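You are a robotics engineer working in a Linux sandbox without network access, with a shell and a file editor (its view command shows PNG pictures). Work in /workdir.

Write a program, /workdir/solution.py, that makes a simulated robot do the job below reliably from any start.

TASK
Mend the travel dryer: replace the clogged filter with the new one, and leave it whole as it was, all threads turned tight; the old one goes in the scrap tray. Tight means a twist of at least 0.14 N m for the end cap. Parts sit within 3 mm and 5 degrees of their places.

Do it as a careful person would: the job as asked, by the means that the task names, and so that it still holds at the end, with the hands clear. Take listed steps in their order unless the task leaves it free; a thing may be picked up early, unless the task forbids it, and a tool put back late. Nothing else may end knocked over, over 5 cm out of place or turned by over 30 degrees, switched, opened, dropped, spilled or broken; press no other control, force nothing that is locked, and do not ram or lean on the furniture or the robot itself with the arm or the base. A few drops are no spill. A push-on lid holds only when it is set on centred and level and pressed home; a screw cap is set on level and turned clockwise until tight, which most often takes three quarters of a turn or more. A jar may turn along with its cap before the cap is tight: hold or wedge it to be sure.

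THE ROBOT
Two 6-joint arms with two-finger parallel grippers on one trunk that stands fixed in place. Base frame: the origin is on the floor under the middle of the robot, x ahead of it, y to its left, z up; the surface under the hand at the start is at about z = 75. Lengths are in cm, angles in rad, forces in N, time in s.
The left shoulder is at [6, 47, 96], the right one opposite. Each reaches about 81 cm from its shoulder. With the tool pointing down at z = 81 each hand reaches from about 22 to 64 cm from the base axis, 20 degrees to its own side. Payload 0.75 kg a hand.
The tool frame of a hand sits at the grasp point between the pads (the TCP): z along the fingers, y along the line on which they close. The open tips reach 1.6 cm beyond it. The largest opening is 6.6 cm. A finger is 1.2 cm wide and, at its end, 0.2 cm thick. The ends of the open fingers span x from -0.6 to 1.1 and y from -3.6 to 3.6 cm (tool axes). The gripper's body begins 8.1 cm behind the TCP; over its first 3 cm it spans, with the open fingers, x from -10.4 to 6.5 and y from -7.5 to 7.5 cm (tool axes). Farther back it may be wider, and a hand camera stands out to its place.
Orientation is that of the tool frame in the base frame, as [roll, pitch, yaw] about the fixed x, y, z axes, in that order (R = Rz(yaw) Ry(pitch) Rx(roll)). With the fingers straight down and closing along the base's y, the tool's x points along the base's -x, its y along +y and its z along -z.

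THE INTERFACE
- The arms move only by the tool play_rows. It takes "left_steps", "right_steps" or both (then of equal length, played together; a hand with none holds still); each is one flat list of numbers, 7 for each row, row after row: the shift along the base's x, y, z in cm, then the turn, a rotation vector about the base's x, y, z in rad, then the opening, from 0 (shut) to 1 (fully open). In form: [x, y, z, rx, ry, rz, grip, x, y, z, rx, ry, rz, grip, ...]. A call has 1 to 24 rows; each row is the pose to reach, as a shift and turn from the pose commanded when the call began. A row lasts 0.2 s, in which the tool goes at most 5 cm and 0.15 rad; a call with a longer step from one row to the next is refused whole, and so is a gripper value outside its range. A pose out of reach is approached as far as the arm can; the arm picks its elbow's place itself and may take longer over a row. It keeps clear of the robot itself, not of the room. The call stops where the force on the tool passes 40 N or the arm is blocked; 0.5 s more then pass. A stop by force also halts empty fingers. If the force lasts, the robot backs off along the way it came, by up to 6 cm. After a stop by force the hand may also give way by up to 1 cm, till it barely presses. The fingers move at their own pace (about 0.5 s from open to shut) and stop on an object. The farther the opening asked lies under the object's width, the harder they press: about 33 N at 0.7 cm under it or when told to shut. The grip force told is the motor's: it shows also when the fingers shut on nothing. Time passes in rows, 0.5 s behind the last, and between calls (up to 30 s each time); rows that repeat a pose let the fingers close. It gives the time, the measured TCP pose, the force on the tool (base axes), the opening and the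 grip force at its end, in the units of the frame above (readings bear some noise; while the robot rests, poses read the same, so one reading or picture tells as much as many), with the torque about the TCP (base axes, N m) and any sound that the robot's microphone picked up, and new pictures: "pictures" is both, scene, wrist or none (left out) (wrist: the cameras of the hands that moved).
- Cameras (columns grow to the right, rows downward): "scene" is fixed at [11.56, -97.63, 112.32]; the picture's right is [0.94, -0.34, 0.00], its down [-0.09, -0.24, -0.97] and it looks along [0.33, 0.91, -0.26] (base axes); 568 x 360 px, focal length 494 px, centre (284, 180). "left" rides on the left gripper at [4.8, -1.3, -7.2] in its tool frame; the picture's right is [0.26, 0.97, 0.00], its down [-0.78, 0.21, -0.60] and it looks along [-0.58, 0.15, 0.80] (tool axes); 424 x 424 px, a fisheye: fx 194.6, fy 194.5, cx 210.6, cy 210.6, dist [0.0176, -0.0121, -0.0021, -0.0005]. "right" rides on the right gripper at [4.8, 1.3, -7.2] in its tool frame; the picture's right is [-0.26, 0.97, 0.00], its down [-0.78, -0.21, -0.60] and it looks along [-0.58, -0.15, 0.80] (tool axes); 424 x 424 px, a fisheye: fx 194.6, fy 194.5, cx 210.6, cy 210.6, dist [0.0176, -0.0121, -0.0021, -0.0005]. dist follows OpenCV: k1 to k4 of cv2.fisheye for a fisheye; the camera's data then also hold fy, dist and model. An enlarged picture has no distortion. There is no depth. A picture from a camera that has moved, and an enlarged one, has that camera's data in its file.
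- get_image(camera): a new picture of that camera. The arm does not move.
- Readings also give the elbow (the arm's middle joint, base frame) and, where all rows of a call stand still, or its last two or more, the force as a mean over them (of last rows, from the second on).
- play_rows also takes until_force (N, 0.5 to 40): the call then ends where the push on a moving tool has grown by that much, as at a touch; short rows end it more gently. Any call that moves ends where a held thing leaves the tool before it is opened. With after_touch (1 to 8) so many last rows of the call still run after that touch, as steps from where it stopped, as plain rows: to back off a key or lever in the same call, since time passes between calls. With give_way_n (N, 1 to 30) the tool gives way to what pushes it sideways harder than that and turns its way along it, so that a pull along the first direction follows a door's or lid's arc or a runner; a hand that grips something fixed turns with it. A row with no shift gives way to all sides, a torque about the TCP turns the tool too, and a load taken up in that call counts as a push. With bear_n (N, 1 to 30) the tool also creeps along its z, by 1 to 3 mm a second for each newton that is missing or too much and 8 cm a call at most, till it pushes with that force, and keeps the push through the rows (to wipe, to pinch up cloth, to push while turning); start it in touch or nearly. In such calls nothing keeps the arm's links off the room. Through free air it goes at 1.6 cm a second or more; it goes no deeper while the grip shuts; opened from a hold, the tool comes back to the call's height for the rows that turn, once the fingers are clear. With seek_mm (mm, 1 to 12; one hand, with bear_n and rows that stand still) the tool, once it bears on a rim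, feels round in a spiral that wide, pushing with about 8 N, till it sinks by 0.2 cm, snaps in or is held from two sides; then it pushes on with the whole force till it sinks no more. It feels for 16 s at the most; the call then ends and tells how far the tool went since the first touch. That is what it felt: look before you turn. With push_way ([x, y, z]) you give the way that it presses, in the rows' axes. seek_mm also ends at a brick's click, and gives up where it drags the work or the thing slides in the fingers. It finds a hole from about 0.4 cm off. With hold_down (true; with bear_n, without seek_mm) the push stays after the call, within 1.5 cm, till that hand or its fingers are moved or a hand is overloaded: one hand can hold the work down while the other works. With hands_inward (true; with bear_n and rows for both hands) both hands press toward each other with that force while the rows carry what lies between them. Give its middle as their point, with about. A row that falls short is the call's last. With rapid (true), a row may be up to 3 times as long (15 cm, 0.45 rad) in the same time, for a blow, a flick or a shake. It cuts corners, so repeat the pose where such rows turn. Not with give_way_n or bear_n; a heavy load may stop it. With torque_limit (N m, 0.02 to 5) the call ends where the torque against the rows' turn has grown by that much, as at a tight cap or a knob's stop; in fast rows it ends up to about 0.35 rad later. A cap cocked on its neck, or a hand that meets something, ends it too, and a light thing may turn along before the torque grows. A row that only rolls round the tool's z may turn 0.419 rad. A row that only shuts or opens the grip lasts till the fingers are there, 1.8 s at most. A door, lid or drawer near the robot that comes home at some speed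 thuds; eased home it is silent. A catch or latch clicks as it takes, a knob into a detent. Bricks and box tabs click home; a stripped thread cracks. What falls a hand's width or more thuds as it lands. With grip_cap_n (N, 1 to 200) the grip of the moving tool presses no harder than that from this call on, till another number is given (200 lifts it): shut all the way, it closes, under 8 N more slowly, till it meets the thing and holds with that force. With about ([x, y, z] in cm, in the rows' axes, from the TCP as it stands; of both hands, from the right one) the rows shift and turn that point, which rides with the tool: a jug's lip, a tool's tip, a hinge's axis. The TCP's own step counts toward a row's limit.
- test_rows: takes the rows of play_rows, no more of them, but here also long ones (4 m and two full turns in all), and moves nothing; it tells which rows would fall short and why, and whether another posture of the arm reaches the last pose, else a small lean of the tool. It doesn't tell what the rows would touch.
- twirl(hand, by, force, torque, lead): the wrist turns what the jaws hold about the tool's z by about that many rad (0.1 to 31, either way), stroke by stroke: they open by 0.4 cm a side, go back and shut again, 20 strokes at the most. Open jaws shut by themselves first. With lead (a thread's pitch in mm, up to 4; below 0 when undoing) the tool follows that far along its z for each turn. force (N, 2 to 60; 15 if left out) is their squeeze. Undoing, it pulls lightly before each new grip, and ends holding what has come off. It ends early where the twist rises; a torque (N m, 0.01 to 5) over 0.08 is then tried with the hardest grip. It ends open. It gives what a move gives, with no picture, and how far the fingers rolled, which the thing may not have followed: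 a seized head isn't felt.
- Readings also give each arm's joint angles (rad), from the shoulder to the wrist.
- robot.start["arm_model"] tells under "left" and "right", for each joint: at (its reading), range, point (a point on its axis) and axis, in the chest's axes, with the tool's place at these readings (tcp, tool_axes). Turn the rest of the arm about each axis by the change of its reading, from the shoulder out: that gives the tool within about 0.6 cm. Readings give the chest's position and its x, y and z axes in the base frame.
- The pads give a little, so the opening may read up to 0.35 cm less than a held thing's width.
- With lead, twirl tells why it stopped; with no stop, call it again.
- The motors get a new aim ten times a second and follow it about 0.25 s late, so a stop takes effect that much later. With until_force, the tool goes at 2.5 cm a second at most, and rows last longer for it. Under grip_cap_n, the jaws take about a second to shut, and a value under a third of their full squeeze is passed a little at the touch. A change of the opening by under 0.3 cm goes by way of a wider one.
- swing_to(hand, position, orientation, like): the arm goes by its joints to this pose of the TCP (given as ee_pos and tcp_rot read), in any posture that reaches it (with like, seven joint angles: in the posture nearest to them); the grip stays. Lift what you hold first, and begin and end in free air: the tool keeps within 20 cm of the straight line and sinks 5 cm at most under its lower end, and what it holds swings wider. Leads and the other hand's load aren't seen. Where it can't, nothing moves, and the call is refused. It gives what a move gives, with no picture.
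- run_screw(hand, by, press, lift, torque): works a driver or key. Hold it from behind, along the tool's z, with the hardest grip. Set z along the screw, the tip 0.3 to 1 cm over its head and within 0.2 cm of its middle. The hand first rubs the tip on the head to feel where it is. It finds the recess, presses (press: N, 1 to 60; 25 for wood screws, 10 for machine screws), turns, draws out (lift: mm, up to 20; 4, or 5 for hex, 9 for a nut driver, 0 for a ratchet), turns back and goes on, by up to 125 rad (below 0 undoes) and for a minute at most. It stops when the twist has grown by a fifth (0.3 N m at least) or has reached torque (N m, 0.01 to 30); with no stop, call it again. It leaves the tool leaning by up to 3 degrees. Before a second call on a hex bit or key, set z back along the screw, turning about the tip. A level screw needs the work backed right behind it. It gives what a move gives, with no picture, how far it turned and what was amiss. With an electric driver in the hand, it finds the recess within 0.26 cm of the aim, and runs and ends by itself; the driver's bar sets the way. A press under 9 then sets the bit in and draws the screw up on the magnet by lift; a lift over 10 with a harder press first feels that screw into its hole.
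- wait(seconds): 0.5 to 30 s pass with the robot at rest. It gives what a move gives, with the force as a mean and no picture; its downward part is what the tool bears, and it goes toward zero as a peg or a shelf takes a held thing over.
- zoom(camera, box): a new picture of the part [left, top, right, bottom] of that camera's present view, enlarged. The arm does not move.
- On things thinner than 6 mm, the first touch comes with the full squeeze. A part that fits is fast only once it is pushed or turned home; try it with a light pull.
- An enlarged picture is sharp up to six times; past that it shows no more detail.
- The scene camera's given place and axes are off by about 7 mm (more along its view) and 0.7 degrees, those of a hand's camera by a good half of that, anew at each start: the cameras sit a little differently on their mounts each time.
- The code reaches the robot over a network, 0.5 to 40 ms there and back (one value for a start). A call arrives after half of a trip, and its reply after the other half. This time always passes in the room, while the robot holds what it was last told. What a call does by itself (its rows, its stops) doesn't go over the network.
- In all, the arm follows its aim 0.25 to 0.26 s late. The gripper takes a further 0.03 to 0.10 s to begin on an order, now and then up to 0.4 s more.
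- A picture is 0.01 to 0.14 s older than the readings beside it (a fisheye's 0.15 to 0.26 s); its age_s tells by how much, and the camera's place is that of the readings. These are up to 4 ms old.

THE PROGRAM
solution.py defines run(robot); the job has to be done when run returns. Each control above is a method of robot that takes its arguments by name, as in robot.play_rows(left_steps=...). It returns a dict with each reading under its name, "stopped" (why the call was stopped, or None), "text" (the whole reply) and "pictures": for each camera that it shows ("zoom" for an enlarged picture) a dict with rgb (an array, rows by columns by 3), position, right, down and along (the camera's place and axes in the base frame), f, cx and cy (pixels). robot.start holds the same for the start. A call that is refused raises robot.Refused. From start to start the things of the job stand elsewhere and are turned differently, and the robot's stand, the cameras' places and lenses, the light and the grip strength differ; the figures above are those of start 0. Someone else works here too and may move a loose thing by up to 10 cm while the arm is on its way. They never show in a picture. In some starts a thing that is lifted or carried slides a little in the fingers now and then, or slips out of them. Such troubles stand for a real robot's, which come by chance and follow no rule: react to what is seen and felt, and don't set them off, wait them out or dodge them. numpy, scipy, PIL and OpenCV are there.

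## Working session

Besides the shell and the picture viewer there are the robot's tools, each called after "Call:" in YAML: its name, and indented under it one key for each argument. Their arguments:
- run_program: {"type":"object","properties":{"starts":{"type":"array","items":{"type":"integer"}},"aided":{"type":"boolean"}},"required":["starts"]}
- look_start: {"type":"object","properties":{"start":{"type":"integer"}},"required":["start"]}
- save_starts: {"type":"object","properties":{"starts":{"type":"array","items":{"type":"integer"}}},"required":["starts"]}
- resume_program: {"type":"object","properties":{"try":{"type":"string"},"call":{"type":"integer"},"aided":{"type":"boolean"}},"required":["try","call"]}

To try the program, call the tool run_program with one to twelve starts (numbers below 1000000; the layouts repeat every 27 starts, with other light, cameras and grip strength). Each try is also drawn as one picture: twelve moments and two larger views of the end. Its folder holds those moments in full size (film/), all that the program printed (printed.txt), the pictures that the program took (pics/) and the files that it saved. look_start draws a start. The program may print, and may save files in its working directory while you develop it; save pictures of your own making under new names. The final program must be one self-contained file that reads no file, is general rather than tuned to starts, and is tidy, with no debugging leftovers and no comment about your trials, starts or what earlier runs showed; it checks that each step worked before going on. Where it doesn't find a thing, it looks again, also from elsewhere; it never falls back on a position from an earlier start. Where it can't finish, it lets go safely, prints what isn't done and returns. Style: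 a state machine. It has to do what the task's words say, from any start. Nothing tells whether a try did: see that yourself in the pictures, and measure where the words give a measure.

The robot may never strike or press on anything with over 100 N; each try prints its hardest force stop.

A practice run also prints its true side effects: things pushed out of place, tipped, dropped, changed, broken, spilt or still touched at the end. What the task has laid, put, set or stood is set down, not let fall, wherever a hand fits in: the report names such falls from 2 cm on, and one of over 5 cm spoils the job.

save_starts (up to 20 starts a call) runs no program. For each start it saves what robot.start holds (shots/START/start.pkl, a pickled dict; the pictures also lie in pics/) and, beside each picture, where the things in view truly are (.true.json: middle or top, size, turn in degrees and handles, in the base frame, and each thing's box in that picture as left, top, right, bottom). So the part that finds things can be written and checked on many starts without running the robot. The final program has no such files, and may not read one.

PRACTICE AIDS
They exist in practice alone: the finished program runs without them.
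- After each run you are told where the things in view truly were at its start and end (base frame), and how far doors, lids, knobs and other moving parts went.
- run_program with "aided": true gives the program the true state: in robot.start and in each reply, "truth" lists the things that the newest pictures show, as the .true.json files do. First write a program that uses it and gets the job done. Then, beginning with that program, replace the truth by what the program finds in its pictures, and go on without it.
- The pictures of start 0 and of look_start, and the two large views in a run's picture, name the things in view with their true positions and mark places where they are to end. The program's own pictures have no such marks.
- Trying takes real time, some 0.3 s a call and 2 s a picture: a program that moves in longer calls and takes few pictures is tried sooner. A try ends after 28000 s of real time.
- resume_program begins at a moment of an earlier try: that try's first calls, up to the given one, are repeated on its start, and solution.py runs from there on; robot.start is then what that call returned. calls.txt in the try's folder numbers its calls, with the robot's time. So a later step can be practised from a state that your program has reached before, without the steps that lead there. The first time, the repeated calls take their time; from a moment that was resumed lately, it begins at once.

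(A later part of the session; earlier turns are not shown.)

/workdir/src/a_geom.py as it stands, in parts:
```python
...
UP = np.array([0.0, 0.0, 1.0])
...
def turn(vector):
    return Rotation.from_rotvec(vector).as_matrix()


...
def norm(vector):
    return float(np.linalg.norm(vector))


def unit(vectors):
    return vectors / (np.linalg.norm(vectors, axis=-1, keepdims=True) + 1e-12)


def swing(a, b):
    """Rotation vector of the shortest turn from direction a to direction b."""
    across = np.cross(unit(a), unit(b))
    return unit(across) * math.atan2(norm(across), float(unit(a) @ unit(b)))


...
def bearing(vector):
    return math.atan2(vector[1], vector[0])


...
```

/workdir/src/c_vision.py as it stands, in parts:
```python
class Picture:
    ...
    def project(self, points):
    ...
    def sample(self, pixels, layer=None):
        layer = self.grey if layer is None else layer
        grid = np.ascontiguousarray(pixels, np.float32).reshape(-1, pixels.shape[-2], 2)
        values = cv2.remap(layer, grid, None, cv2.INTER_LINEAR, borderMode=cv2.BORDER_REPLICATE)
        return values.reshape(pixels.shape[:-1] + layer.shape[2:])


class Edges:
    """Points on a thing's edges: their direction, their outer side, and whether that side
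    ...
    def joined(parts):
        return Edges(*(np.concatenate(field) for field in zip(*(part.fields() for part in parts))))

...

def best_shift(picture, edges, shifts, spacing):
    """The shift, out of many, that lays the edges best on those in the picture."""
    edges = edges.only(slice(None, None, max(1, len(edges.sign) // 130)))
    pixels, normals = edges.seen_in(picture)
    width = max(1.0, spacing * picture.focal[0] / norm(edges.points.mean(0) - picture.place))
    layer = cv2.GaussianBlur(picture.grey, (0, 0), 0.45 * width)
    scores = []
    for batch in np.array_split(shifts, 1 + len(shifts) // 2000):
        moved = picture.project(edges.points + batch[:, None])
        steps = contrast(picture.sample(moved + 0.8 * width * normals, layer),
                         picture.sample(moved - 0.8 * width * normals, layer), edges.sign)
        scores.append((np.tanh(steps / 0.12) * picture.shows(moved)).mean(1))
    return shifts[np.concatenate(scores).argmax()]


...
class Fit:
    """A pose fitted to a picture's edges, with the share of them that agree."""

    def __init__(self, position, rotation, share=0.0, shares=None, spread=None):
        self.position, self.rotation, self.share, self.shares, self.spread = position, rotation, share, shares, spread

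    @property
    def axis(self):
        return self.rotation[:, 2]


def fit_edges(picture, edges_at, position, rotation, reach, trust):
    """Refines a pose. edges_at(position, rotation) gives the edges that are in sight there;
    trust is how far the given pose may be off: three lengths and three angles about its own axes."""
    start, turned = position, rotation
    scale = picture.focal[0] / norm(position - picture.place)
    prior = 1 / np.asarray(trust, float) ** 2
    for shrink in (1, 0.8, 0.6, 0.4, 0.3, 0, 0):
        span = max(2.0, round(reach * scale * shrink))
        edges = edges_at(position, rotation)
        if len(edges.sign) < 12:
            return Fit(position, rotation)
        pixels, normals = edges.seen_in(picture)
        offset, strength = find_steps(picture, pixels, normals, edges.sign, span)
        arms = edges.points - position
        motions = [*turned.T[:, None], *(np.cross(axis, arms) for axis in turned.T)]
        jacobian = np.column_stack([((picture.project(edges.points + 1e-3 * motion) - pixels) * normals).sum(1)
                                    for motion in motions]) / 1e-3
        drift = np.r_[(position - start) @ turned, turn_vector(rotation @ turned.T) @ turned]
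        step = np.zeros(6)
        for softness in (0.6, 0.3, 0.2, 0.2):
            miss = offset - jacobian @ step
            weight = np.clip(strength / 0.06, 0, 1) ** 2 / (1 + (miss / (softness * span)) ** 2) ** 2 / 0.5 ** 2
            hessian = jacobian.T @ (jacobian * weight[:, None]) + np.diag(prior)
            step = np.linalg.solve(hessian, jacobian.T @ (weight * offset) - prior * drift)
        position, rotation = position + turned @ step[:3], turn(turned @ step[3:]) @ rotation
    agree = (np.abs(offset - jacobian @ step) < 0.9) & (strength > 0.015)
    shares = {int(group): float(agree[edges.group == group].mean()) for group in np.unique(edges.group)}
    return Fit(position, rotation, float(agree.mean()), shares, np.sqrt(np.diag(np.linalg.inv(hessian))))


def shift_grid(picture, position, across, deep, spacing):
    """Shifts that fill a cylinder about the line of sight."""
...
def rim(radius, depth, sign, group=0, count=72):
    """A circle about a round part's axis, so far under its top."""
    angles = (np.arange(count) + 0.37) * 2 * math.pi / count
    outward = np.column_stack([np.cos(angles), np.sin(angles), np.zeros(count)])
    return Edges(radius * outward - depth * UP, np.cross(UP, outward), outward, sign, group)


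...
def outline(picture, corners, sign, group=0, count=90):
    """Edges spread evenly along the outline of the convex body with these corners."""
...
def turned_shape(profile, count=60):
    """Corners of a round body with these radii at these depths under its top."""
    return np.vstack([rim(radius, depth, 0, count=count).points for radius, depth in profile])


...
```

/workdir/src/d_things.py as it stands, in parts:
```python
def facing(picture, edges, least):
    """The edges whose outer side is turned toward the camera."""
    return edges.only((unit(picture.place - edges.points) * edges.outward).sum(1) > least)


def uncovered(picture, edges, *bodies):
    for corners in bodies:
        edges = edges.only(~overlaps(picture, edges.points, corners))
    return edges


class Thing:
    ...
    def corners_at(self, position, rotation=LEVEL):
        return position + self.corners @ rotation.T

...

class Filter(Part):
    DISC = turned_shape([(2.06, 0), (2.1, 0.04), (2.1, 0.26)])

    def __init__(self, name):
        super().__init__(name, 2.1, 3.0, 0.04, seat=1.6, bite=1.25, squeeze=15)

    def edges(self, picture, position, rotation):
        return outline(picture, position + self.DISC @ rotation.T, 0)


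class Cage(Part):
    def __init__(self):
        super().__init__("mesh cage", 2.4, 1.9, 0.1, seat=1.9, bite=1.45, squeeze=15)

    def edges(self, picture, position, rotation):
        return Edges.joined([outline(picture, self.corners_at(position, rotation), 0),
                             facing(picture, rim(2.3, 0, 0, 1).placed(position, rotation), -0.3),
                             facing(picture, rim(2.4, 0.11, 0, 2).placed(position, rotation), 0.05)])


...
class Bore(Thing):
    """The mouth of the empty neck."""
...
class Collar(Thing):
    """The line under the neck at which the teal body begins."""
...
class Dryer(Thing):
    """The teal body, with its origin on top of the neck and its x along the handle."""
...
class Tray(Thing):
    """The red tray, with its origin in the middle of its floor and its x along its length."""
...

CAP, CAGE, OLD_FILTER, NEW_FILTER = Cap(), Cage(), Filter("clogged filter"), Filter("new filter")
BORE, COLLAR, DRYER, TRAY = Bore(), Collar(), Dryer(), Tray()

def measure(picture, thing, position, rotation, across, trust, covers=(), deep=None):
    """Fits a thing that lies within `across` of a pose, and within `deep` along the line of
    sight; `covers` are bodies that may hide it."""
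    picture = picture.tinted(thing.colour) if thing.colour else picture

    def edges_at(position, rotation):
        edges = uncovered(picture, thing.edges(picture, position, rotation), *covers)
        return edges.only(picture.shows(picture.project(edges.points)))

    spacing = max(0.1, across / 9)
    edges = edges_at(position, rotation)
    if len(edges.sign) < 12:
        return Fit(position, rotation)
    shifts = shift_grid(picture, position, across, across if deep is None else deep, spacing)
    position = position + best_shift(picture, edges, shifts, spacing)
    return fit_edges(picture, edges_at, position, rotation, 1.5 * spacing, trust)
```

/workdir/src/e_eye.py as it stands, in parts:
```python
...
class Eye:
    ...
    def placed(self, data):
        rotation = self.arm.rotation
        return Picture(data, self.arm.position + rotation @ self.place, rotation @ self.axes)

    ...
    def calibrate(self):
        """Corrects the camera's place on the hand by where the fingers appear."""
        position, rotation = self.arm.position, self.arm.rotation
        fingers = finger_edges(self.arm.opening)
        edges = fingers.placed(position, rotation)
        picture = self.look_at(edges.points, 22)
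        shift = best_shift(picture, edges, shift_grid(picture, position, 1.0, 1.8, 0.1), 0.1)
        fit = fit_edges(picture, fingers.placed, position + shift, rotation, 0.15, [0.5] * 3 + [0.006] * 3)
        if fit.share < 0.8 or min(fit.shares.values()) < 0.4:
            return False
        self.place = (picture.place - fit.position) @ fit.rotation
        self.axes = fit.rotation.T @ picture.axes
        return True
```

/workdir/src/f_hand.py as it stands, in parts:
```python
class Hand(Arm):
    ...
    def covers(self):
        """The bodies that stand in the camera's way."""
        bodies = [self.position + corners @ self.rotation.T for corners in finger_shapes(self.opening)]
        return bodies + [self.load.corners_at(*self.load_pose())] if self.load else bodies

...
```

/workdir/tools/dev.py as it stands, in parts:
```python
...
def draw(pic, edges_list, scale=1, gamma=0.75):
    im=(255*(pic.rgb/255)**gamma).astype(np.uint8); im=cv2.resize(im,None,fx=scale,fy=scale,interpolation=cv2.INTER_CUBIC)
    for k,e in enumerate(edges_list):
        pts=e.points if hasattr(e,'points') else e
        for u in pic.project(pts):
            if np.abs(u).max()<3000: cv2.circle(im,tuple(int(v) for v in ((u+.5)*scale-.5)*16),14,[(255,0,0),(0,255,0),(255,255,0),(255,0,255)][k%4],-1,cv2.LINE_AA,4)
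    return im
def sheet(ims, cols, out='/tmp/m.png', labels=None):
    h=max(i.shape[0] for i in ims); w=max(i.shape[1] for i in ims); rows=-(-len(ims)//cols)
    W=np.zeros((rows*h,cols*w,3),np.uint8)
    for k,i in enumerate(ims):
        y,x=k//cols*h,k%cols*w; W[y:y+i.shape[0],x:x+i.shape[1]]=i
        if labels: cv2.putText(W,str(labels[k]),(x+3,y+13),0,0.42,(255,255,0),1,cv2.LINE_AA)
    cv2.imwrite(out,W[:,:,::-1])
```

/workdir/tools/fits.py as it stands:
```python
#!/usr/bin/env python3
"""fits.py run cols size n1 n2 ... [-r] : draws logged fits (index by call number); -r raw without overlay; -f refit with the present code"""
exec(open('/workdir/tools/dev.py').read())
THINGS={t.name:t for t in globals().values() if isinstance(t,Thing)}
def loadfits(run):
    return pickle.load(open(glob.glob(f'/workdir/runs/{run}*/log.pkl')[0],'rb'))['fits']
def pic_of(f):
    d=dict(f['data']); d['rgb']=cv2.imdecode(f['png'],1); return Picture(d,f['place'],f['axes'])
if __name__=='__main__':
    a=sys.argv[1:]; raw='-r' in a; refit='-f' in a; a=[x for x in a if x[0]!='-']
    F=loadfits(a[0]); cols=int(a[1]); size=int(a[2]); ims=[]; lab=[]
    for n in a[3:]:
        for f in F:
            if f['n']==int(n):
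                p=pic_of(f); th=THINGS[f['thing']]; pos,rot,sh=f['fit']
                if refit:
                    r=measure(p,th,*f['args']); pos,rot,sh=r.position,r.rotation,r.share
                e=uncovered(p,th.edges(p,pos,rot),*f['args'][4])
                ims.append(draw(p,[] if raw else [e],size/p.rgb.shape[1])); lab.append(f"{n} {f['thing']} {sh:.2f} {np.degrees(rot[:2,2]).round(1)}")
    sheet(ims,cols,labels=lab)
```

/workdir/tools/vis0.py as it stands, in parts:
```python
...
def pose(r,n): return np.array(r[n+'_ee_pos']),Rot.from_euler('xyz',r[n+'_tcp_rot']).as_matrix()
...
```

```bash
cd /workdir; python3 - <<'EOF'
import re
p='src/c_vision.py'; s=open(p).read()
s=s.replace('''def fit_edges(picture, edges_at, position, rotation, reach, trust):
    """Refines a pose. edges_at(position, rotation) gives the edges that are in sight there;
    trust is how far the given pose may be off: three lengths and three angles about its own axes."""
    start, turned = position, rotation
''','''def fit_edges(picture, edges_at, start, turned, shift, reach, trust):
    """Refines a pose, beginning at a shift from it. edges_at(position, rotation) gives the edges in
    sight; trust is how far the pose may be off: three lengths and three angles about its own axes."""
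    position, rotation = start + shift, turned
''')
open(p,'w').write(s)
p='src/d_things.py'; s=open(p).read()
s=s.replace('''    position = position + best_shift(picture, edges, shifts, spacing)
    return fit_edges(picture, edges_at, position, rotation, 1.5 * spacing, trust)''','''    shift = best_shift(picture, edges, shifts, spacing)
    return fit_edges(picture, edges_at, position, rotation, shift, 1.5 * spacing, trust)''')
open(p,'w').write(s)
p='src/e_eye.py'; s=open(p).read()
s=s.replace("fit_edges(picture, fingers.placed, position + shift, rotation, 0.15,","fit_edges(picture, fingers.placed, position, rotation, shift, 0.15,")
open(p,'w').write(s)
EOF
cat > /tmp/prof.py <<'EOF'
import sys; sys.argv=['x']; __name__='m'
exec(open('/workdir/tools/fits.py').read())
F=loadfits('018')
class F2(Filter):
    def __init__(s): super().__init__('new filter')
    def edges(s,picture,position,rotation):
        top=position+turned_shape([(1.98,0),(2.1,0.12)])@rotation.T
        foot=position+turned_shape([(2.1,2.74),(2.1,2.88),(1.98,3.0)])@rotation.T
        return Edges.joined([outline(picture,top,0,0), uncovered(picture,facing(picture,outline(picture,foot,0,1),0.05),top)])
ims=[];lab=[]
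for f in F:
    if 'filter' in f['thing']:
        p=pic_of(f); th=F2(); a=list(f['args']); a[3]=(1,1,1,0.2,0.2,1e-4)
        r=measure(p,th,*a)
        print(f['n'],f['thing'],f['fit'][0],np.degrees(f['fit'][1][:2,2]).round(1),'->',r.position,np.degrees(r.axis[:2]).round(1),{k:round(v,2) for k,v in (r.shares or {}).items()}, 'px/cm',round(p.focal[0]/norm(r.position-p.place)))
        if f['n'] in (181,190,184,204):
            # unrolled strips: along depth on the near side at r=2.1, along radius on the top face
            to=(p.place-r.position)@r.rotation; a0=bearing(to); ang=a0+np.linspace(-1.2,1.2,400)
            dep=np.linspace(-0.4,3.3,740)
            pts=np.stack([2.1*np.cos(ang)[None]+0*dep[:,None],2.1*np.sin(ang)[None]+0*dep[:,None],-dep[:,None]+0*ang[None]],-1)
            im=p.sample(p.project(r.position+pts@r.rotation.T),p.rgb); im=(255*(im/255)**.75).astype(np.uint8).copy()
            for z in (0,0.12,0.26,2.74,2.88,3.0): y=int((z+.4)*200); im[y,:20]=255; im[y,190:196]=(255,0,0); im[y,-20:]=255
            ims.append(im); lab.append(f['n'])
sheet(ims,4,labels=lab)
EOF
python3 /tmp/prof.py
```

```text
18 new filter [37.066 31.903 77.687] [2.8 1.6] -> [37.048 31.891 77.726] [-0.3 -0.2] {0: 1.0, 1: 1.0} px/cm 21
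141 clogged filter [30.566  8.116 93.688] [3.1 3.6] -> [30.542  8.077 93.722] [2.3 1. ] {0: 0.91, 1: 0.29} px/cm 20
144 clogged filter [30.876  8.644 93.685] [ 1.  -0.2] -> [30.704  8.432 92.91 ] [-1.3  0.2] {0: 0.3, 1: 0.41} px/cm 55
147 clogged filter [30.971  8.819 93.73 ] [ 0.1 -0.8] -> [30.764  8.468 94.026] [ 0.3 -0.6] {0: 0.57, 1: 0.44} px/cm 64
150 clogged filter [31.024  8.807 96.711] [ 0.2 -0.5] -> [30.98   8.762 96.726] [-0.8 -3. ] {0: 0.85, 1: 0.79} px/cm 55
154 clogged filter [ 46.858 -16.365  82.967] [ 0.2 -4.2] -> [ 46.993 -16.75   83.76 ] [ 5.6 -4.6] {0: 0.22, 1: 0.69} px/cm 60
161 clogged filter [ 47.33  -16.082  78.399] [-0.2 -0.7] -> [ 47.316 -16.171  78.487] [-0.7 -2.7] {0: 0.86, 1: 0.91} px/cm 59
174 new filter [37.675 31.101 77.818] [ 2.6 -0.5] -> [37.658 31.118 77.883] [0.2 1.3] {0: 1.0, 1: 1.0} px/cm 19
176 new filter [37.31  31.694 77.726] [3.3 1.9] -> [37.291 31.687 77.736] [-0.1  1.1] {0: 0.99, 1: 1.0} px/cm 26
179 new filter [37.578 31.883 77.74 ] [-0.5 -0.9] -> [37.526 31.874 77.815] [-2.7 -1.2] {0: 0.93, 1: 0.85} px/cm 64
181 new filter [37.546 31.82  77.734] [-0.2 -0.1] -> [37.497 31.81  77.806] [-2.4 -0.6] {0: 0.91, 1: 0.87} px/cm 64
184 new filter [37.483 31.796 77.764] [-0.2 -0.2] -> [37.424 31.788 77.833] [-2.4 -0.5] {0: 0.92, 1: 0.94} px/cm 66
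190 new filter [35.263  8.794 98.792] [-0.6 -2.4] -> [35.208  8.779 98.852] [-3.1 -2.8] {0: 0.89, 1: 1.0} px/cm 58
204 new filter [31.119  9.361 93.753] [-11.9   2.1] -> [31.077  9.334 93.634] [-0.1 -1.6] {0: 0.31, 1: 0.48} px/cm 67
222 new filter [31.206  8.753 94.113] [1.  6.8] -> [30.999  8.757 93.428] [-17.1 -11.5] {0: 0.42, 1: 0.5} px/cm 20
```

View /tmp/m.png

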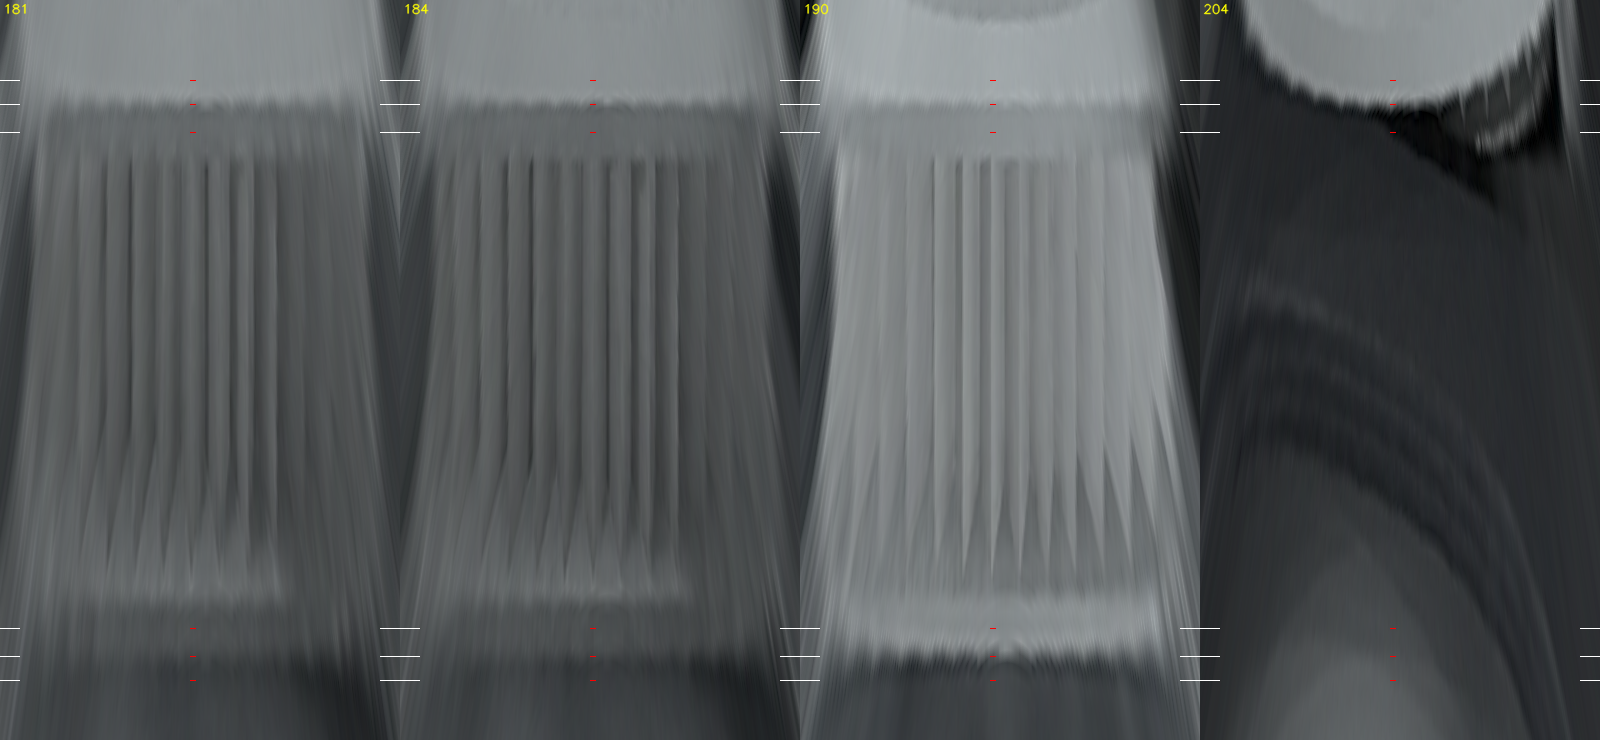

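```bash
cd /workdir; python3 - <<'EOF'
p='src/d_things.py'; s=open(p).read()
a=s.index('class Filter(Part):'); b=s.index('class Cage(Part):')
s=s[:a]+'''class Filter(Part):
    TOP = turned_shape([(1.98, 0), (2.1, 0.12), (2.1, 0.4)])
    STEPS = Edges.joined([rim(2.1, depth, 0, group, 96) for depth, group in ((0.12, 1), (2.6, 2), (2.88, 3))])

    def __init__(self, name):
        super().__init__(name, 2.1, 3.0, 0.12, seat=1.6, bite=1.25, squeeze=15)

    def edges(self, picture, position, rotation):
        return Edges.joined([outline(picture, position + self.TOP @ rotation.T, 0),
                             facing(picture, rim(1.98, 0, 0, 4).placed(position, rotation), -0.3),
                             facing(picture, self.STEPS.placed(position, rotation), 0.05)])


'''+s[b:]
open(p,'w').write(s)
EOF
tools/fits.py 018 4 424 18 141 144 147 150 154 161 176 181 190 204 222 -f
```

```text
(no output)
```

View /tmp/m.png

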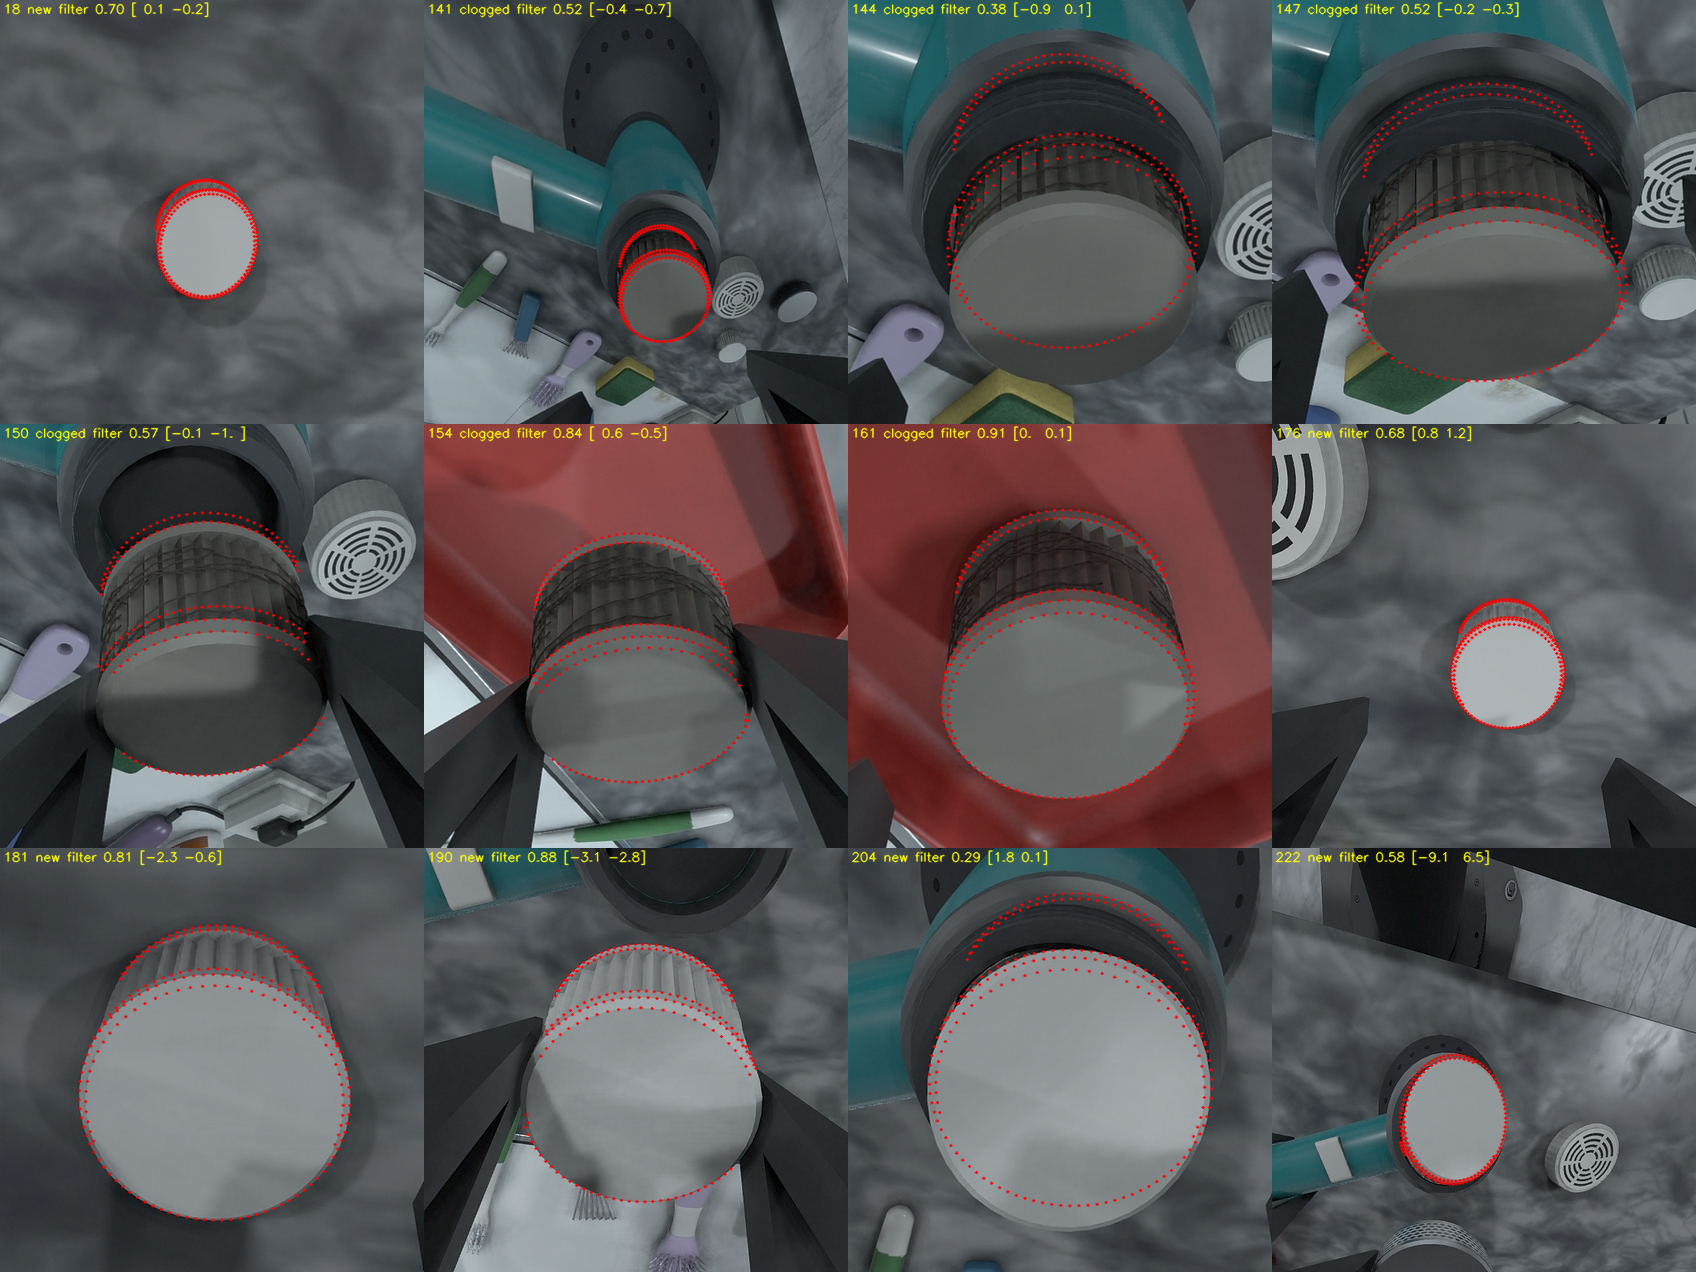

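```bash
cd /workdir; python3 - <<'EOF'
p='src/d_things.py'; s=open(p).read()
a=s.index('class Filter(Part):'); b=s.index('class Cage(Part):')
s=s[:a]+'''class Filter(Part):
    """A pleated drum between two discs; the foot of one that stands in the neck is hidden."""

    TOP = turned_shape([(1.98, 0), (2.1, 0.12), (2.1, 0.4)])

    def __init__(self, name, steps=(0.12, 2.6, 2.88)):
        super().__init__(name, 2.1, 3.0, 0.12, seat=1.6, bite=1.25, squeeze=15)
        self.steps = Edges.joined([rim(2.1, depth, 0, 2 + group, 96) for group, depth in enumerate(steps)])

    def edges(self, picture, position, rotation):
        return Edges.joined([outline(picture, position + self.TOP @ rotation.T, 0),
                             facing(picture, rim(1.98, 0, 0, 1).placed(position, rotation), -0.3),
                             facing(picture, self.steps.placed(position, rotation), 0.05)])


'''+s[b:]
s=s.replace('''BORE, COLLAR, DRYER, TRAY = Bore(), Collar(), Dryer(), Tray()''','''SEATED_FILTER = Filter("filter in the neck", steps=(0.12,))
BORE, COLLAR, DRYER, TRAY = Bore(), Collar(), Dryer(), Tray()''')
s=s.replace('''    shift = best_shift(picture, edges, shifts, spacing)
    return fit_edges(picture, edges_at, position, rotation, shift, 1.5 * spacing, trust)''','''    fits = [fit_edges(picture, edges_at, position, rotation, shift, 1.5 * spacing, trust)
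            for shift in best_shifts(picture, edges, shifts, spacing, 5)]
    return max(fits, key=lambda fit: fit.merit)''')
open(p,'w').write(s)
p='src/c_vision.py'; s=open(p).read()
s=s.replace('''def best_shift(picture, edges, shifts, spacing):
    """The shift, out of many, that lays the edges best on those in the picture."""''','''def best_shifts(picture, edges, shifts, spacing, count):
    """A few distinct shifts, out of many, that lay the edges best on those in the picture."""''')
s=s.replace('''    return shifts[np.concatenate(scores).argmax()]
''','''    scores, sight = np.concatenate(scores), unit(edges.points.mean(0) - picture.place)
    for _ in range(count):
        best = shifts[scores.argmax()]
        yield best
        way = shifts - best
        scores[np.linalg.norm(way - 0.8 * np.outer(way @ sight, sight), axis=1) < 1.2 * spacing] = -1
''')
s=s.replace('''    def __init__(self, position, rotation, share=0.0, shares=None, spread=None):
        self.position, self.rotation, self.share, self.shares, self.spread = position, rotation, share, shares, spread
''','''    def __init__(self, position, rotation, share=0.0, shares=None, merit=0.0):
        self.position, self.rotation, self.share, self.shares, self.merit = position, rotation, share, shares, merit
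''')
s=s.replace('''    agree = (np.abs(offset - jacobian @ step) < 0.9) & (strength > 0.015)
''','''    miss = offset - jacobian @ step
    agree = (np.abs(miss) < 0.9) & (strength > 0.015)
''')
s=s.replace('''    return Fit(position, rotation, float(agree.mean()), shares, np.sqrt(np.diag(np.linalg.inv(hessian))))''','''    merit = np.mean(np.tanh(strength / 0.06) / (1 + (miss / 0.7) ** 2))
    return Fit(position, rotation, float(agree.mean()), shares, float(merit))''')
open(p,'w').write(s)
p='src/e_eye.py'; s=open(p).read()
s=s.replace("shift = best_shift(picture, edges, shift_grid(picture, position, 1.0, 1.8, 0.1), 0.1)","shift, = best_shifts(picture, edges, shift_grid(picture, position, 1.0, 1.8, 0.1), 0.1, 1)")
open(p,'w').write(s)
EOF
cat > tools/refit.py <<'EOF'
#!/usr/bin/env python3
"""refit.py run [name filter]"""
import sys,time; A=sys.argv[1:]; __name__='m'
exec(open('/workdir/tools/fits.py').read())
np.set_printoptions(precision=2)
for f in loadfits(A[0]):
    if len(A)<2 or A[1] in f['thing']:
        p=pic_of(f); th=THINGS[f['thing']]
        if A[0]=='018' and f['n'] in (141,144,147,204,222): th=SEATED_FILTER
        t=time.time(); r=measure(p,th,*f['args'])
        print(f['n'],th.name,np.degrees(f['fit'][1][:2,2]).round(1),round(f['fit'][2],2),'-> d',r.position-f['fit'][0],np.degrees(r.axis[:2]).round(1),round(r.share,2),{k:round(v,1) for k,v in (r.shares or {}).items()},'m',round(r.merit,2),'t',round(time.time()-t,2))
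EOF
chmod +x tools/refit.py; tools/refit.py 018
```

```text
8 dryer [ 0.1 -0.2] 0.29 -> d [-0.02 -0.07  0.01] [ 0.  -0.6] 0.27 {0: 0.3, 1: 0.2} m 0.22 t 0.43
9 dryer [-1.2  1.1] 0.45 -> d [ 0.02 -0.05 -0.01] [-1.   0.9] 0.75 {0: 0.7, 1: 0.9} m 0.61 t 0.38
10 dryer [0.2 0.1] 0.13 -> d [-0.45 -0.09  0.26] [-1.1 -0.3] 0.14 {0: 0.2, 1: 0.1} m 0.13 t 0.38
13 dryer [-0.2  0.4] 0.32 -> d [ 0.01 -0.02  0.01] [-0.1  0.3] 0.31 {0: 0.4, 1: 0.2} m 0.25 t 0.37
14 dryer [-0.4  1.6] 0.51 -> d [0.05 0.23 0.99] [0.  1.3] 0.53 {0: 0.2, 1: 0.8} m 0.45 t 0.39
15 end cap [0.6 0.2] 0.92 -> d [0. 0. 0.] [0.6 0.2] 0.92 {0: 0.9} m 0.86 t 0.3
18 new filter [2.8 1.6] 1.0 -> d [-0.01 -0.01  0.03] [ 0.1 -0.2] 0.7 {0: 0.8, 1: 0.2, 2: 1.0, 3: 0.8, 4: 1.0} m 0.61 t 0.32
22 dryer [-6.6 -4.7] 0.71 -> d [-0.06  0.81 -0.67] [-5.8 -2.7] 0.79 {0: 0.8, 1: 0.8} m 0.66 t 0.38
24 dryer [ 0.7 -0.1] 0.58 -> d [-0.13  0.06 -0.13] [-0.7 -0.4] 0.6 {0: 0.6, 1: 0.6} m 0.51 t 0.38
29 end cap [-0.  -0.2] 0.93 -> d [ 0.  0. -0.] [-0.  -0.1] 0.93 {0: 0.9} m 0.87 t 0.3
33 end cap [-0.3  0.2] 0.84 -> d [-0. -0.  0.] [-0.3  0.2] 0.84 {0: 0.8} m 0.78 t 0.33
36 end cap [0.1 0.1] 0.84 -> d [0. 0. 0.] [0.1 0.1] 0.84 {0: 0.8} m 0.77 t 0.33
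39 end cap [-0.1 -0. ] 0.83 -> d [ 0.  0. -0.] [-0.1 -0. ] 0.83 {0: 0.8} m 0.78 t 0.35
42 end cap [-0.  0.] 0.84 -> d [0. 0. 0.] [-0.  0.] 0.84 {0: 0.8} m 0.78 t 0.34
45 end cap [-0.1  0. ] 0.84 -> d [0. 0. 0.] [-0.1  0. ] 0.84 {0: 0.8} m 0.78 t 0.32
60 end cap [-0.2 -0.3] 0.9 -> d [-0.  0. -0.] [-0.2 -0.3] 0.91 {0: 0.9} m 0.83 t 0.32
63 end cap [-0.2 -0.1] 0.9 -> d [ 0. -0.  0.] [-0.2 -0.1] 0.9 {0: 0.9} m 0.83 t 0.32
78 end cap [0.  0.1] 0.83 -> d [-0.  0. -0.] [0.  0.1] 0.82 {0: 0.8} m 0.76 t 0.33
81 end cap [-0.  0.] 0.82 -> d [0. 0. 0.] [-0.  0.] 0.82 {0: 0.8} m 0.77 t 0.33
98 end cap [-1.4 -0.3] 0.83 -> d [-0.  0.  0.] [-1.4 -0.3] 0.83 {0: 0.8} m 0.79 t 0.39
105 end cap [ 0.2 -0. ] 0.9 -> d [-0. -0.  0.] [ 0.2 -0. ] 0.9 {0: 0.9} m 0.85 t 0.33
108 mesh cage [-0.4 -0. ] 0.9 -> d [ 0. -0. -0.] [-0.4 -0.1] 0.9 {0: 0.9, 1: 0.9, 2: 0.8} m 0.76 t 0.28
111 mesh cage [ 0.1 -1. ] 0.66 -> d [-0.03 -0.02  0.06] [ 0.9 -0.5] 0.72 {0: 0.6, 1: 0.9, 2: 1.0} m 0.61 t 0.3
114 mesh cage [-0.2 -0.5] 0.67 -> d [-0.04 -0.03  0.12] [0.3 0.5] 0.72 {0: 0.6, 1: 1.0, 2: 0.9} m 0.64 t 0.29
117 mesh cage [0.7 0.9] 0.82 -> d [ 0. -0. -0.] [0.7 0.9] 0.82 {0: 0.7, 1: 1.0, 2: 1.0} m 0.68 t 0.3
121 mesh cage [0.8 0.6] 0.9 -> d [-0. -0.  0.] [0.8 0.6] 0.9 {0: 0.8, 1: 1.0, 2: 1.0} m 0.8 t 0.31
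125 mesh cage [-0.   0.2] 0.85 -> d [-0. -0.  0.] [-0.   0.2] 0.85 {0: 0.8, 1: 1.0, 2: 1.0} m 0.7 t 0.3
132 mesh cage [0.8 0.9] 0.9 -> d [-0. -0.  0.] [0.8 0.9] 0.9 {0: 0.8, 1: 1.0, 2: 1.0} m 0.71 t 0.29
139 scrap tray [0.3 0.4] 0.8 -> d [-0.01 -0.    0.03] [0.3 0.5] 0.79 {0: 0.8} m 0.72 t 0.33
141 filter in the neck [3.1 3.6] 0.92 -> d [-0.02 -0.03  0.01] [1.9 0.7] 0.65 {0: 0.7, 1: 0.3, 2: 1.0} m 0.52 t 0.29
144 filter in the neck [ 1.  -0.2] 0.91 -> d [0.01 0.02 0.09] [1.7 0.7] 0.83 {0: 0.9, 1: 0.6, 2: 0.9} m 0.64 t 0.28
147 filter in the neck [ 0.1 -0.8] 0.92 -> d [0.02 0.02 0.08] [0.9 0.2] 0.88 {0: 1.0, 1: 0.6, 2: 1.0} m 0.69 t 0.26
150 clogged filter [ 0.2 -0.5] 0.96 -> d [0.01 0.02 0.08] [1.  0.6] 0.94 {0: 1.0, 1: 0.8, 2: 1.0, 3: 0.9, 4: 1.0} m 0.81 t 0.34
152 scrap tray [-0.1 -0.7] 0.67 -> d [ 0.46  0.17 -0.47] [ 0.2 -0.7] 0.79 {0: 0.8} m 0.77 t 0.3
154 clogged filter [ 0.2 -4.2] 0.66 -> d [ 0.03  0.17 -0.17] [ 0.6 -0.5] 0.84 {0: 0.9, 1: 0.7, 2: 0.8, 3: 0.9, 4: 0.8} m 0.59 t 0.39
161 clogged filter [-0.2 -0.7] 0.96 -> d [0.01 0.02 0.08] [0.  0.1] 0.91 {0: 0.9, 1: 0.9, 2: 0.9, 3: 0.8, 4: 0.9} m 0.7 t 0.34
166 dryer [-6.2 -2.3] 0.63 -> d [0.34 0.05 0.18] [-3.5 -1.6] 0.79 {0: 0.8, 1: 0.8} m 0.68 t 0.38
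168 dryer [ 1.5 -1.3] 0.57 -> d [ 0.44 -0.52  0.44] [ 2.6 -0.2] 0.59 {0: 0.5, 1: 0.7} m 0.55 t 0.38
174 new filter [ 2.6 -0.5] 1.0 -> d [-0.01  0.01  0.05] [0.5 1.3] 0.77 {0: 1.0, 1: 0.2, 2: 1.0, 3: 1.0, 4: 1.0} m 0.65 t 0.31
176 new filter [3.3 1.9] 1.0 -> d [-0.03 -0.01  0.06] [0.8 1.2] 0.67 {0: 0.7, 1: 0.4, 2: 1.0, 3: 1.0, 4: 0.3} m 0.61 t 0.29
179 new filter [-0.5 -0.9] 0.84 -> d [-0.05 -0.01  0.08] [-2.6 -1.3] 0.82 {0: 0.9, 1: 0.7, 2: 0.9, 3: 0.8, 4: 0.9} m 0.67 t 0.33
181 new filter [-0.2 -0.1] 0.88 -> d [-0.05 -0.01  0.07] [-2.3 -0.6] 0.81 {0: 0.8, 1: 0.7, 2: 1.0, 3: 0.7, 4: 0.8} m 0.66 t 0.34
184 new filter [-0.2 -0.2] 0.8 -> d [-0.06 -0.01  0.07] [-2.3 -0.6] 0.81 {0: 0.8, 1: 0.6, 2: 0.9, 3: 0.8, 4: 0.9} m 0.68 t 0.33
189 empty neck [0.8 1.5] 0.99 -> d [0. 0. 0.] [0.8 1.6] 0.99 {0: 1.0} m 0.93 t 0.21
190 new filter [-0.6 -2.4] 0.82 -> d [-0.05 -0.02  0.06] [-3.1 -2.8] 0.88 {0: 0.8, 1: 1.0, 2: 1.0, 3: 0.8, 4: 1.0} m 0.67 t 0.38
193 dryer's neck [0. 0.] 0.8 -> d [-0.1  -0.03  0.61] [-0. -0.] 0.9 {0: 0.9} m 0.69 t 0.21
196 dryer's neck [0. 0.] 0.76 -> d [-0.12 -0.03  0.66] [-0.  0.] 0.83 {0: 0.8} m 0.68 t 0.21
199 dryer's neck [0. 0.] 0.76 -> d [-0.12 -0.04  0.71] [-0.  0.] 0.81 {0: 0.8} m 0.66 t 0.22
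204 filter in the neck [-11.9   2.1] 0.8 -> d [-0.04  0.    0.08] [-17.1   1.9] 0.89 {0: 1.0, 1: 0.7, 2: 0.8} m 0.71 t 0.28
207 mesh cage [-3.1 -0.3] 0.63 -> d [-0.  0.  0.] [-3.1 -0.2] 0.63 {0: 0.9, 1: 0.4, 2: 0.4} m 0.55 t 0.26
209 mesh cage [-3.8 -1.8] 0.78 -> d [ 0.  0. -0.] [-3.8 -1.8] 0.78 {0: 0.8, 1: 0.7, 2: 0.8} m 0.59 t 0.26
212 mesh cage [ 1.  -0.4] 0.9 -> d [ 0.  0. -0.] [ 1.  -0.4] 0.9 {0: 0.9, 1: 1.0, 2: 0.9} m 0.72 t 0.29
215 mesh cage [ 0.3 -0.1] 0.88 -> d [0. 0. 0.] [ 0.3 -0.1] 0.88 {0: 0.8, 1: 1.0, 2: 0.9} m 0.71 t 0.3
217 mesh cage [ 0.1 -0.1] 0.88 -> d [0. 0. 0.] [ 0.1 -0.1] 0.88 {0: 0.9, 1: 0.9, 2: 0.9} m 0.74 t 0.29
222 filter in the neck [1.  6.8] 0.8 -> d [-0.14  0.    0.2 ] [-7.5  8.6] 0.55 {0: 0.5, 1: 0.6, 2: 0.5} m 0.52 t 0.31
223 mesh cage [-0.8 -7.5] 0.85 -> d [0. 0. 0.] [-0.8 -7.5] 0.85 {0: 0.7, 1: 1.0, 2: 1.0} m 0.77 t 0.31
226 dryer's neck [-0.  0.] 0.67 -> d [-0.09 -0.08  0.46] [-0.  0.] 0.58 {0: 0.6} m 0.52 t 0.21
229 dryer's neck [-0. -0.] 0.73 -> d [-0.12 -0.1   0.62] [-0.  0.] 0.57 {0: 0.6} m 0.52 t 0.21
232 dryer's neck [-0. -0.] 0.76 -> d [-0.12 -0.1   0.68] [-0.  0.] 0.55 {0: 0.6} m 0.5 t 0.21
238 mesh cage [-1.4  3.6] 0.4 -> d [ 0.08 -0.04 -0.16] [0.3 2.2] 0.43 {0: 0.4, 1: 0.5, 2: 0.5} m 0.34 t 0.29
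241 end cap [-0.5 -6.4] 0.91 -> d [-0.  0.  0.] [-0.5 -6.5] 0.91 {0: 0.9} m 0.89 t 0.24
243 end cap [-0.5 -6.4] 0.9 -> d [ 0.  0. -0.] [-0.5 -6.4] 0.9 {0: 0.9} m 0.88 t 0.3
246 end cap [-0.5 -0.3] 0.9 -> d [ 0.  0. -0.] [-0.5 -0.3] 0.9 {0: 0.9} m 0.85 t 0.32
249 end cap [-0.1 -0.2] 0.9 -> d [-0. -0.  0.] [-0.1 -0.2] 0.9 {0: 0.9} m 0.85 t 0.31
252 end cap [-0.1  0. ] 0.9 -> d [0. 0. 0.] [-0.1  0. ] 0.9 {0: 0.9} m 0.86 t 0.32
257 mesh cage [-1.4 -2.1] 0.44 -> d [ 0.19 -0.08 -0.19] [ 4.3 -0.9] 0.5 {0: 0.6, 1: 0.4} m 0.44 t 0.31
257 mesh cage [-0.4 -0.3] 0.28 -> d [-0.22  0.08  2.32] [ 0.1 -0.1] 0.36 {0: 0.6, 1: 0.1} m 0.34 t 0.32
257 mesh cage [ 0.3 -3.1] 0.49 -> d [-0.    0.01 -0.08] [ 0.3 -3. ] 0.49 {0: 0.6, 1: 0.4} m 0.42 t 0.29
```

```bash
cd /workdir; cat > /tmp/rel.py <<'EOF'
import sys; sys.argv=['x']; __name__='m'
exec(open('/workdir/tools/fits.py').read())
F=loadfits('018'); ims=[]
for f in F:
    if f['n'] in (193,196,199):
        p=pic_of(f); covers=f['args'][4]; load=covers[2]
        top=load[:60].mean(0); ax=unit(top-load[-60:].mean(0)); R=turn(swing(UP,ax))
        r=measure(p,NEW_FILTER,top,R,0.3,(1,1,1,.1,.1,1e-4),covers[:2])
        foot=r.position-3*r.axis
        cov=covers[:2]+[NEW_FILTER.corners_at(r.position,r.rotation)]
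        print(f['n'],'top',r.position,'foot',foot,np.degrees(r.axis[:2]),round(r.share,2))
        up=turn(swing(UP,unit(UP+np.radians([-2.4,-1.5,0]))))
        es=[uncovered(p,NEW_FILTER.edges(p,r.position,r.rotation),*covers[:2])]
        for th in (BORE,COLLAR):
            for tz in (0.02,1):
                b=measure(p,th,f['args'][0]+[-.2,.3,0],up,0.5,(1,1,tz,1e-4,1e-4,1e-4),cov)
                print('   ',th.name,tz,b.position,round(b.share,2),'foot-b',(foot-b.position)@up)
            es.append(uncovered(p,th.edges(p,b.position,b.rotation),*cov))
        ims.append(draw(p,es,1.33))
sheet(ims,3)
EOF
python3 /tmp/rel.py; tools/fits.py 018 4 424 8 9 10 13 14 22 24 168 -f; cp /tmp/m.png /tmp/m2.png; python3 /tmp/rel.py >/dev/null
```

```text
193 top [31.705  9.226 96.078] foot [31.825  9.267 93.081] [-2.307 -0.773] 0.87
    empty neck 0.02 [31.568  9.223 91.674] 0.71 foot-b [0.316 0.081 1.394]
    empty neck 1 [31.665  9.313 91.46 ] 0.74 foot-b [ 0.228 -0.004  1.614]
    dryer's neck 0.02 [31.63   9.324 91.671] 1.0 foot-b [ 0.254 -0.021  1.401]
    dryer's neck 1 [31.648  9.329 91.564] 1.0 foot-b [ 0.241 -0.022  1.509]
196 top [31.533  9.485 95.28 ] foot [31.644  9.518 92.282] [-2.107 -0.645] 0.82
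    empty neck 0.02 [31.559  9.325 91.66 ] 0.74 foot-b [0.111 0.21  0.613]
    empty neck 1 [31.597  9.336 91.516] 0.73 foot-b [0.078 0.203 0.759]
    dryer's neck 0.02 [31.571  9.353 91.658] 1.0 foot-b [0.099 0.182 0.617]
    dryer's neck 1 [31.586  9.356 91.572] 1.0 foot-b [0.087 0.181 0.703]
199 top [31.627  9.412 95.312] foot [31.753  9.43  92.315] [-2.389 -0.334] 0.81
    empty neck 0.02 [31.493  9.305 91.659] 0.63 foot-b [0.287 0.141 0.641]
    empty neck 1 [31.539  9.324 91.485] 0.7 foot-b [0.248 0.127 0.817]
    dryer's neck 0.02 [31.506  9.342 91.656] 1.0 foot-b [0.273 0.105 0.645]
    dryer's neck 1 [31.527  9.345 91.532] 1.0 foot-b [0.258 0.104 0.77 ]
```

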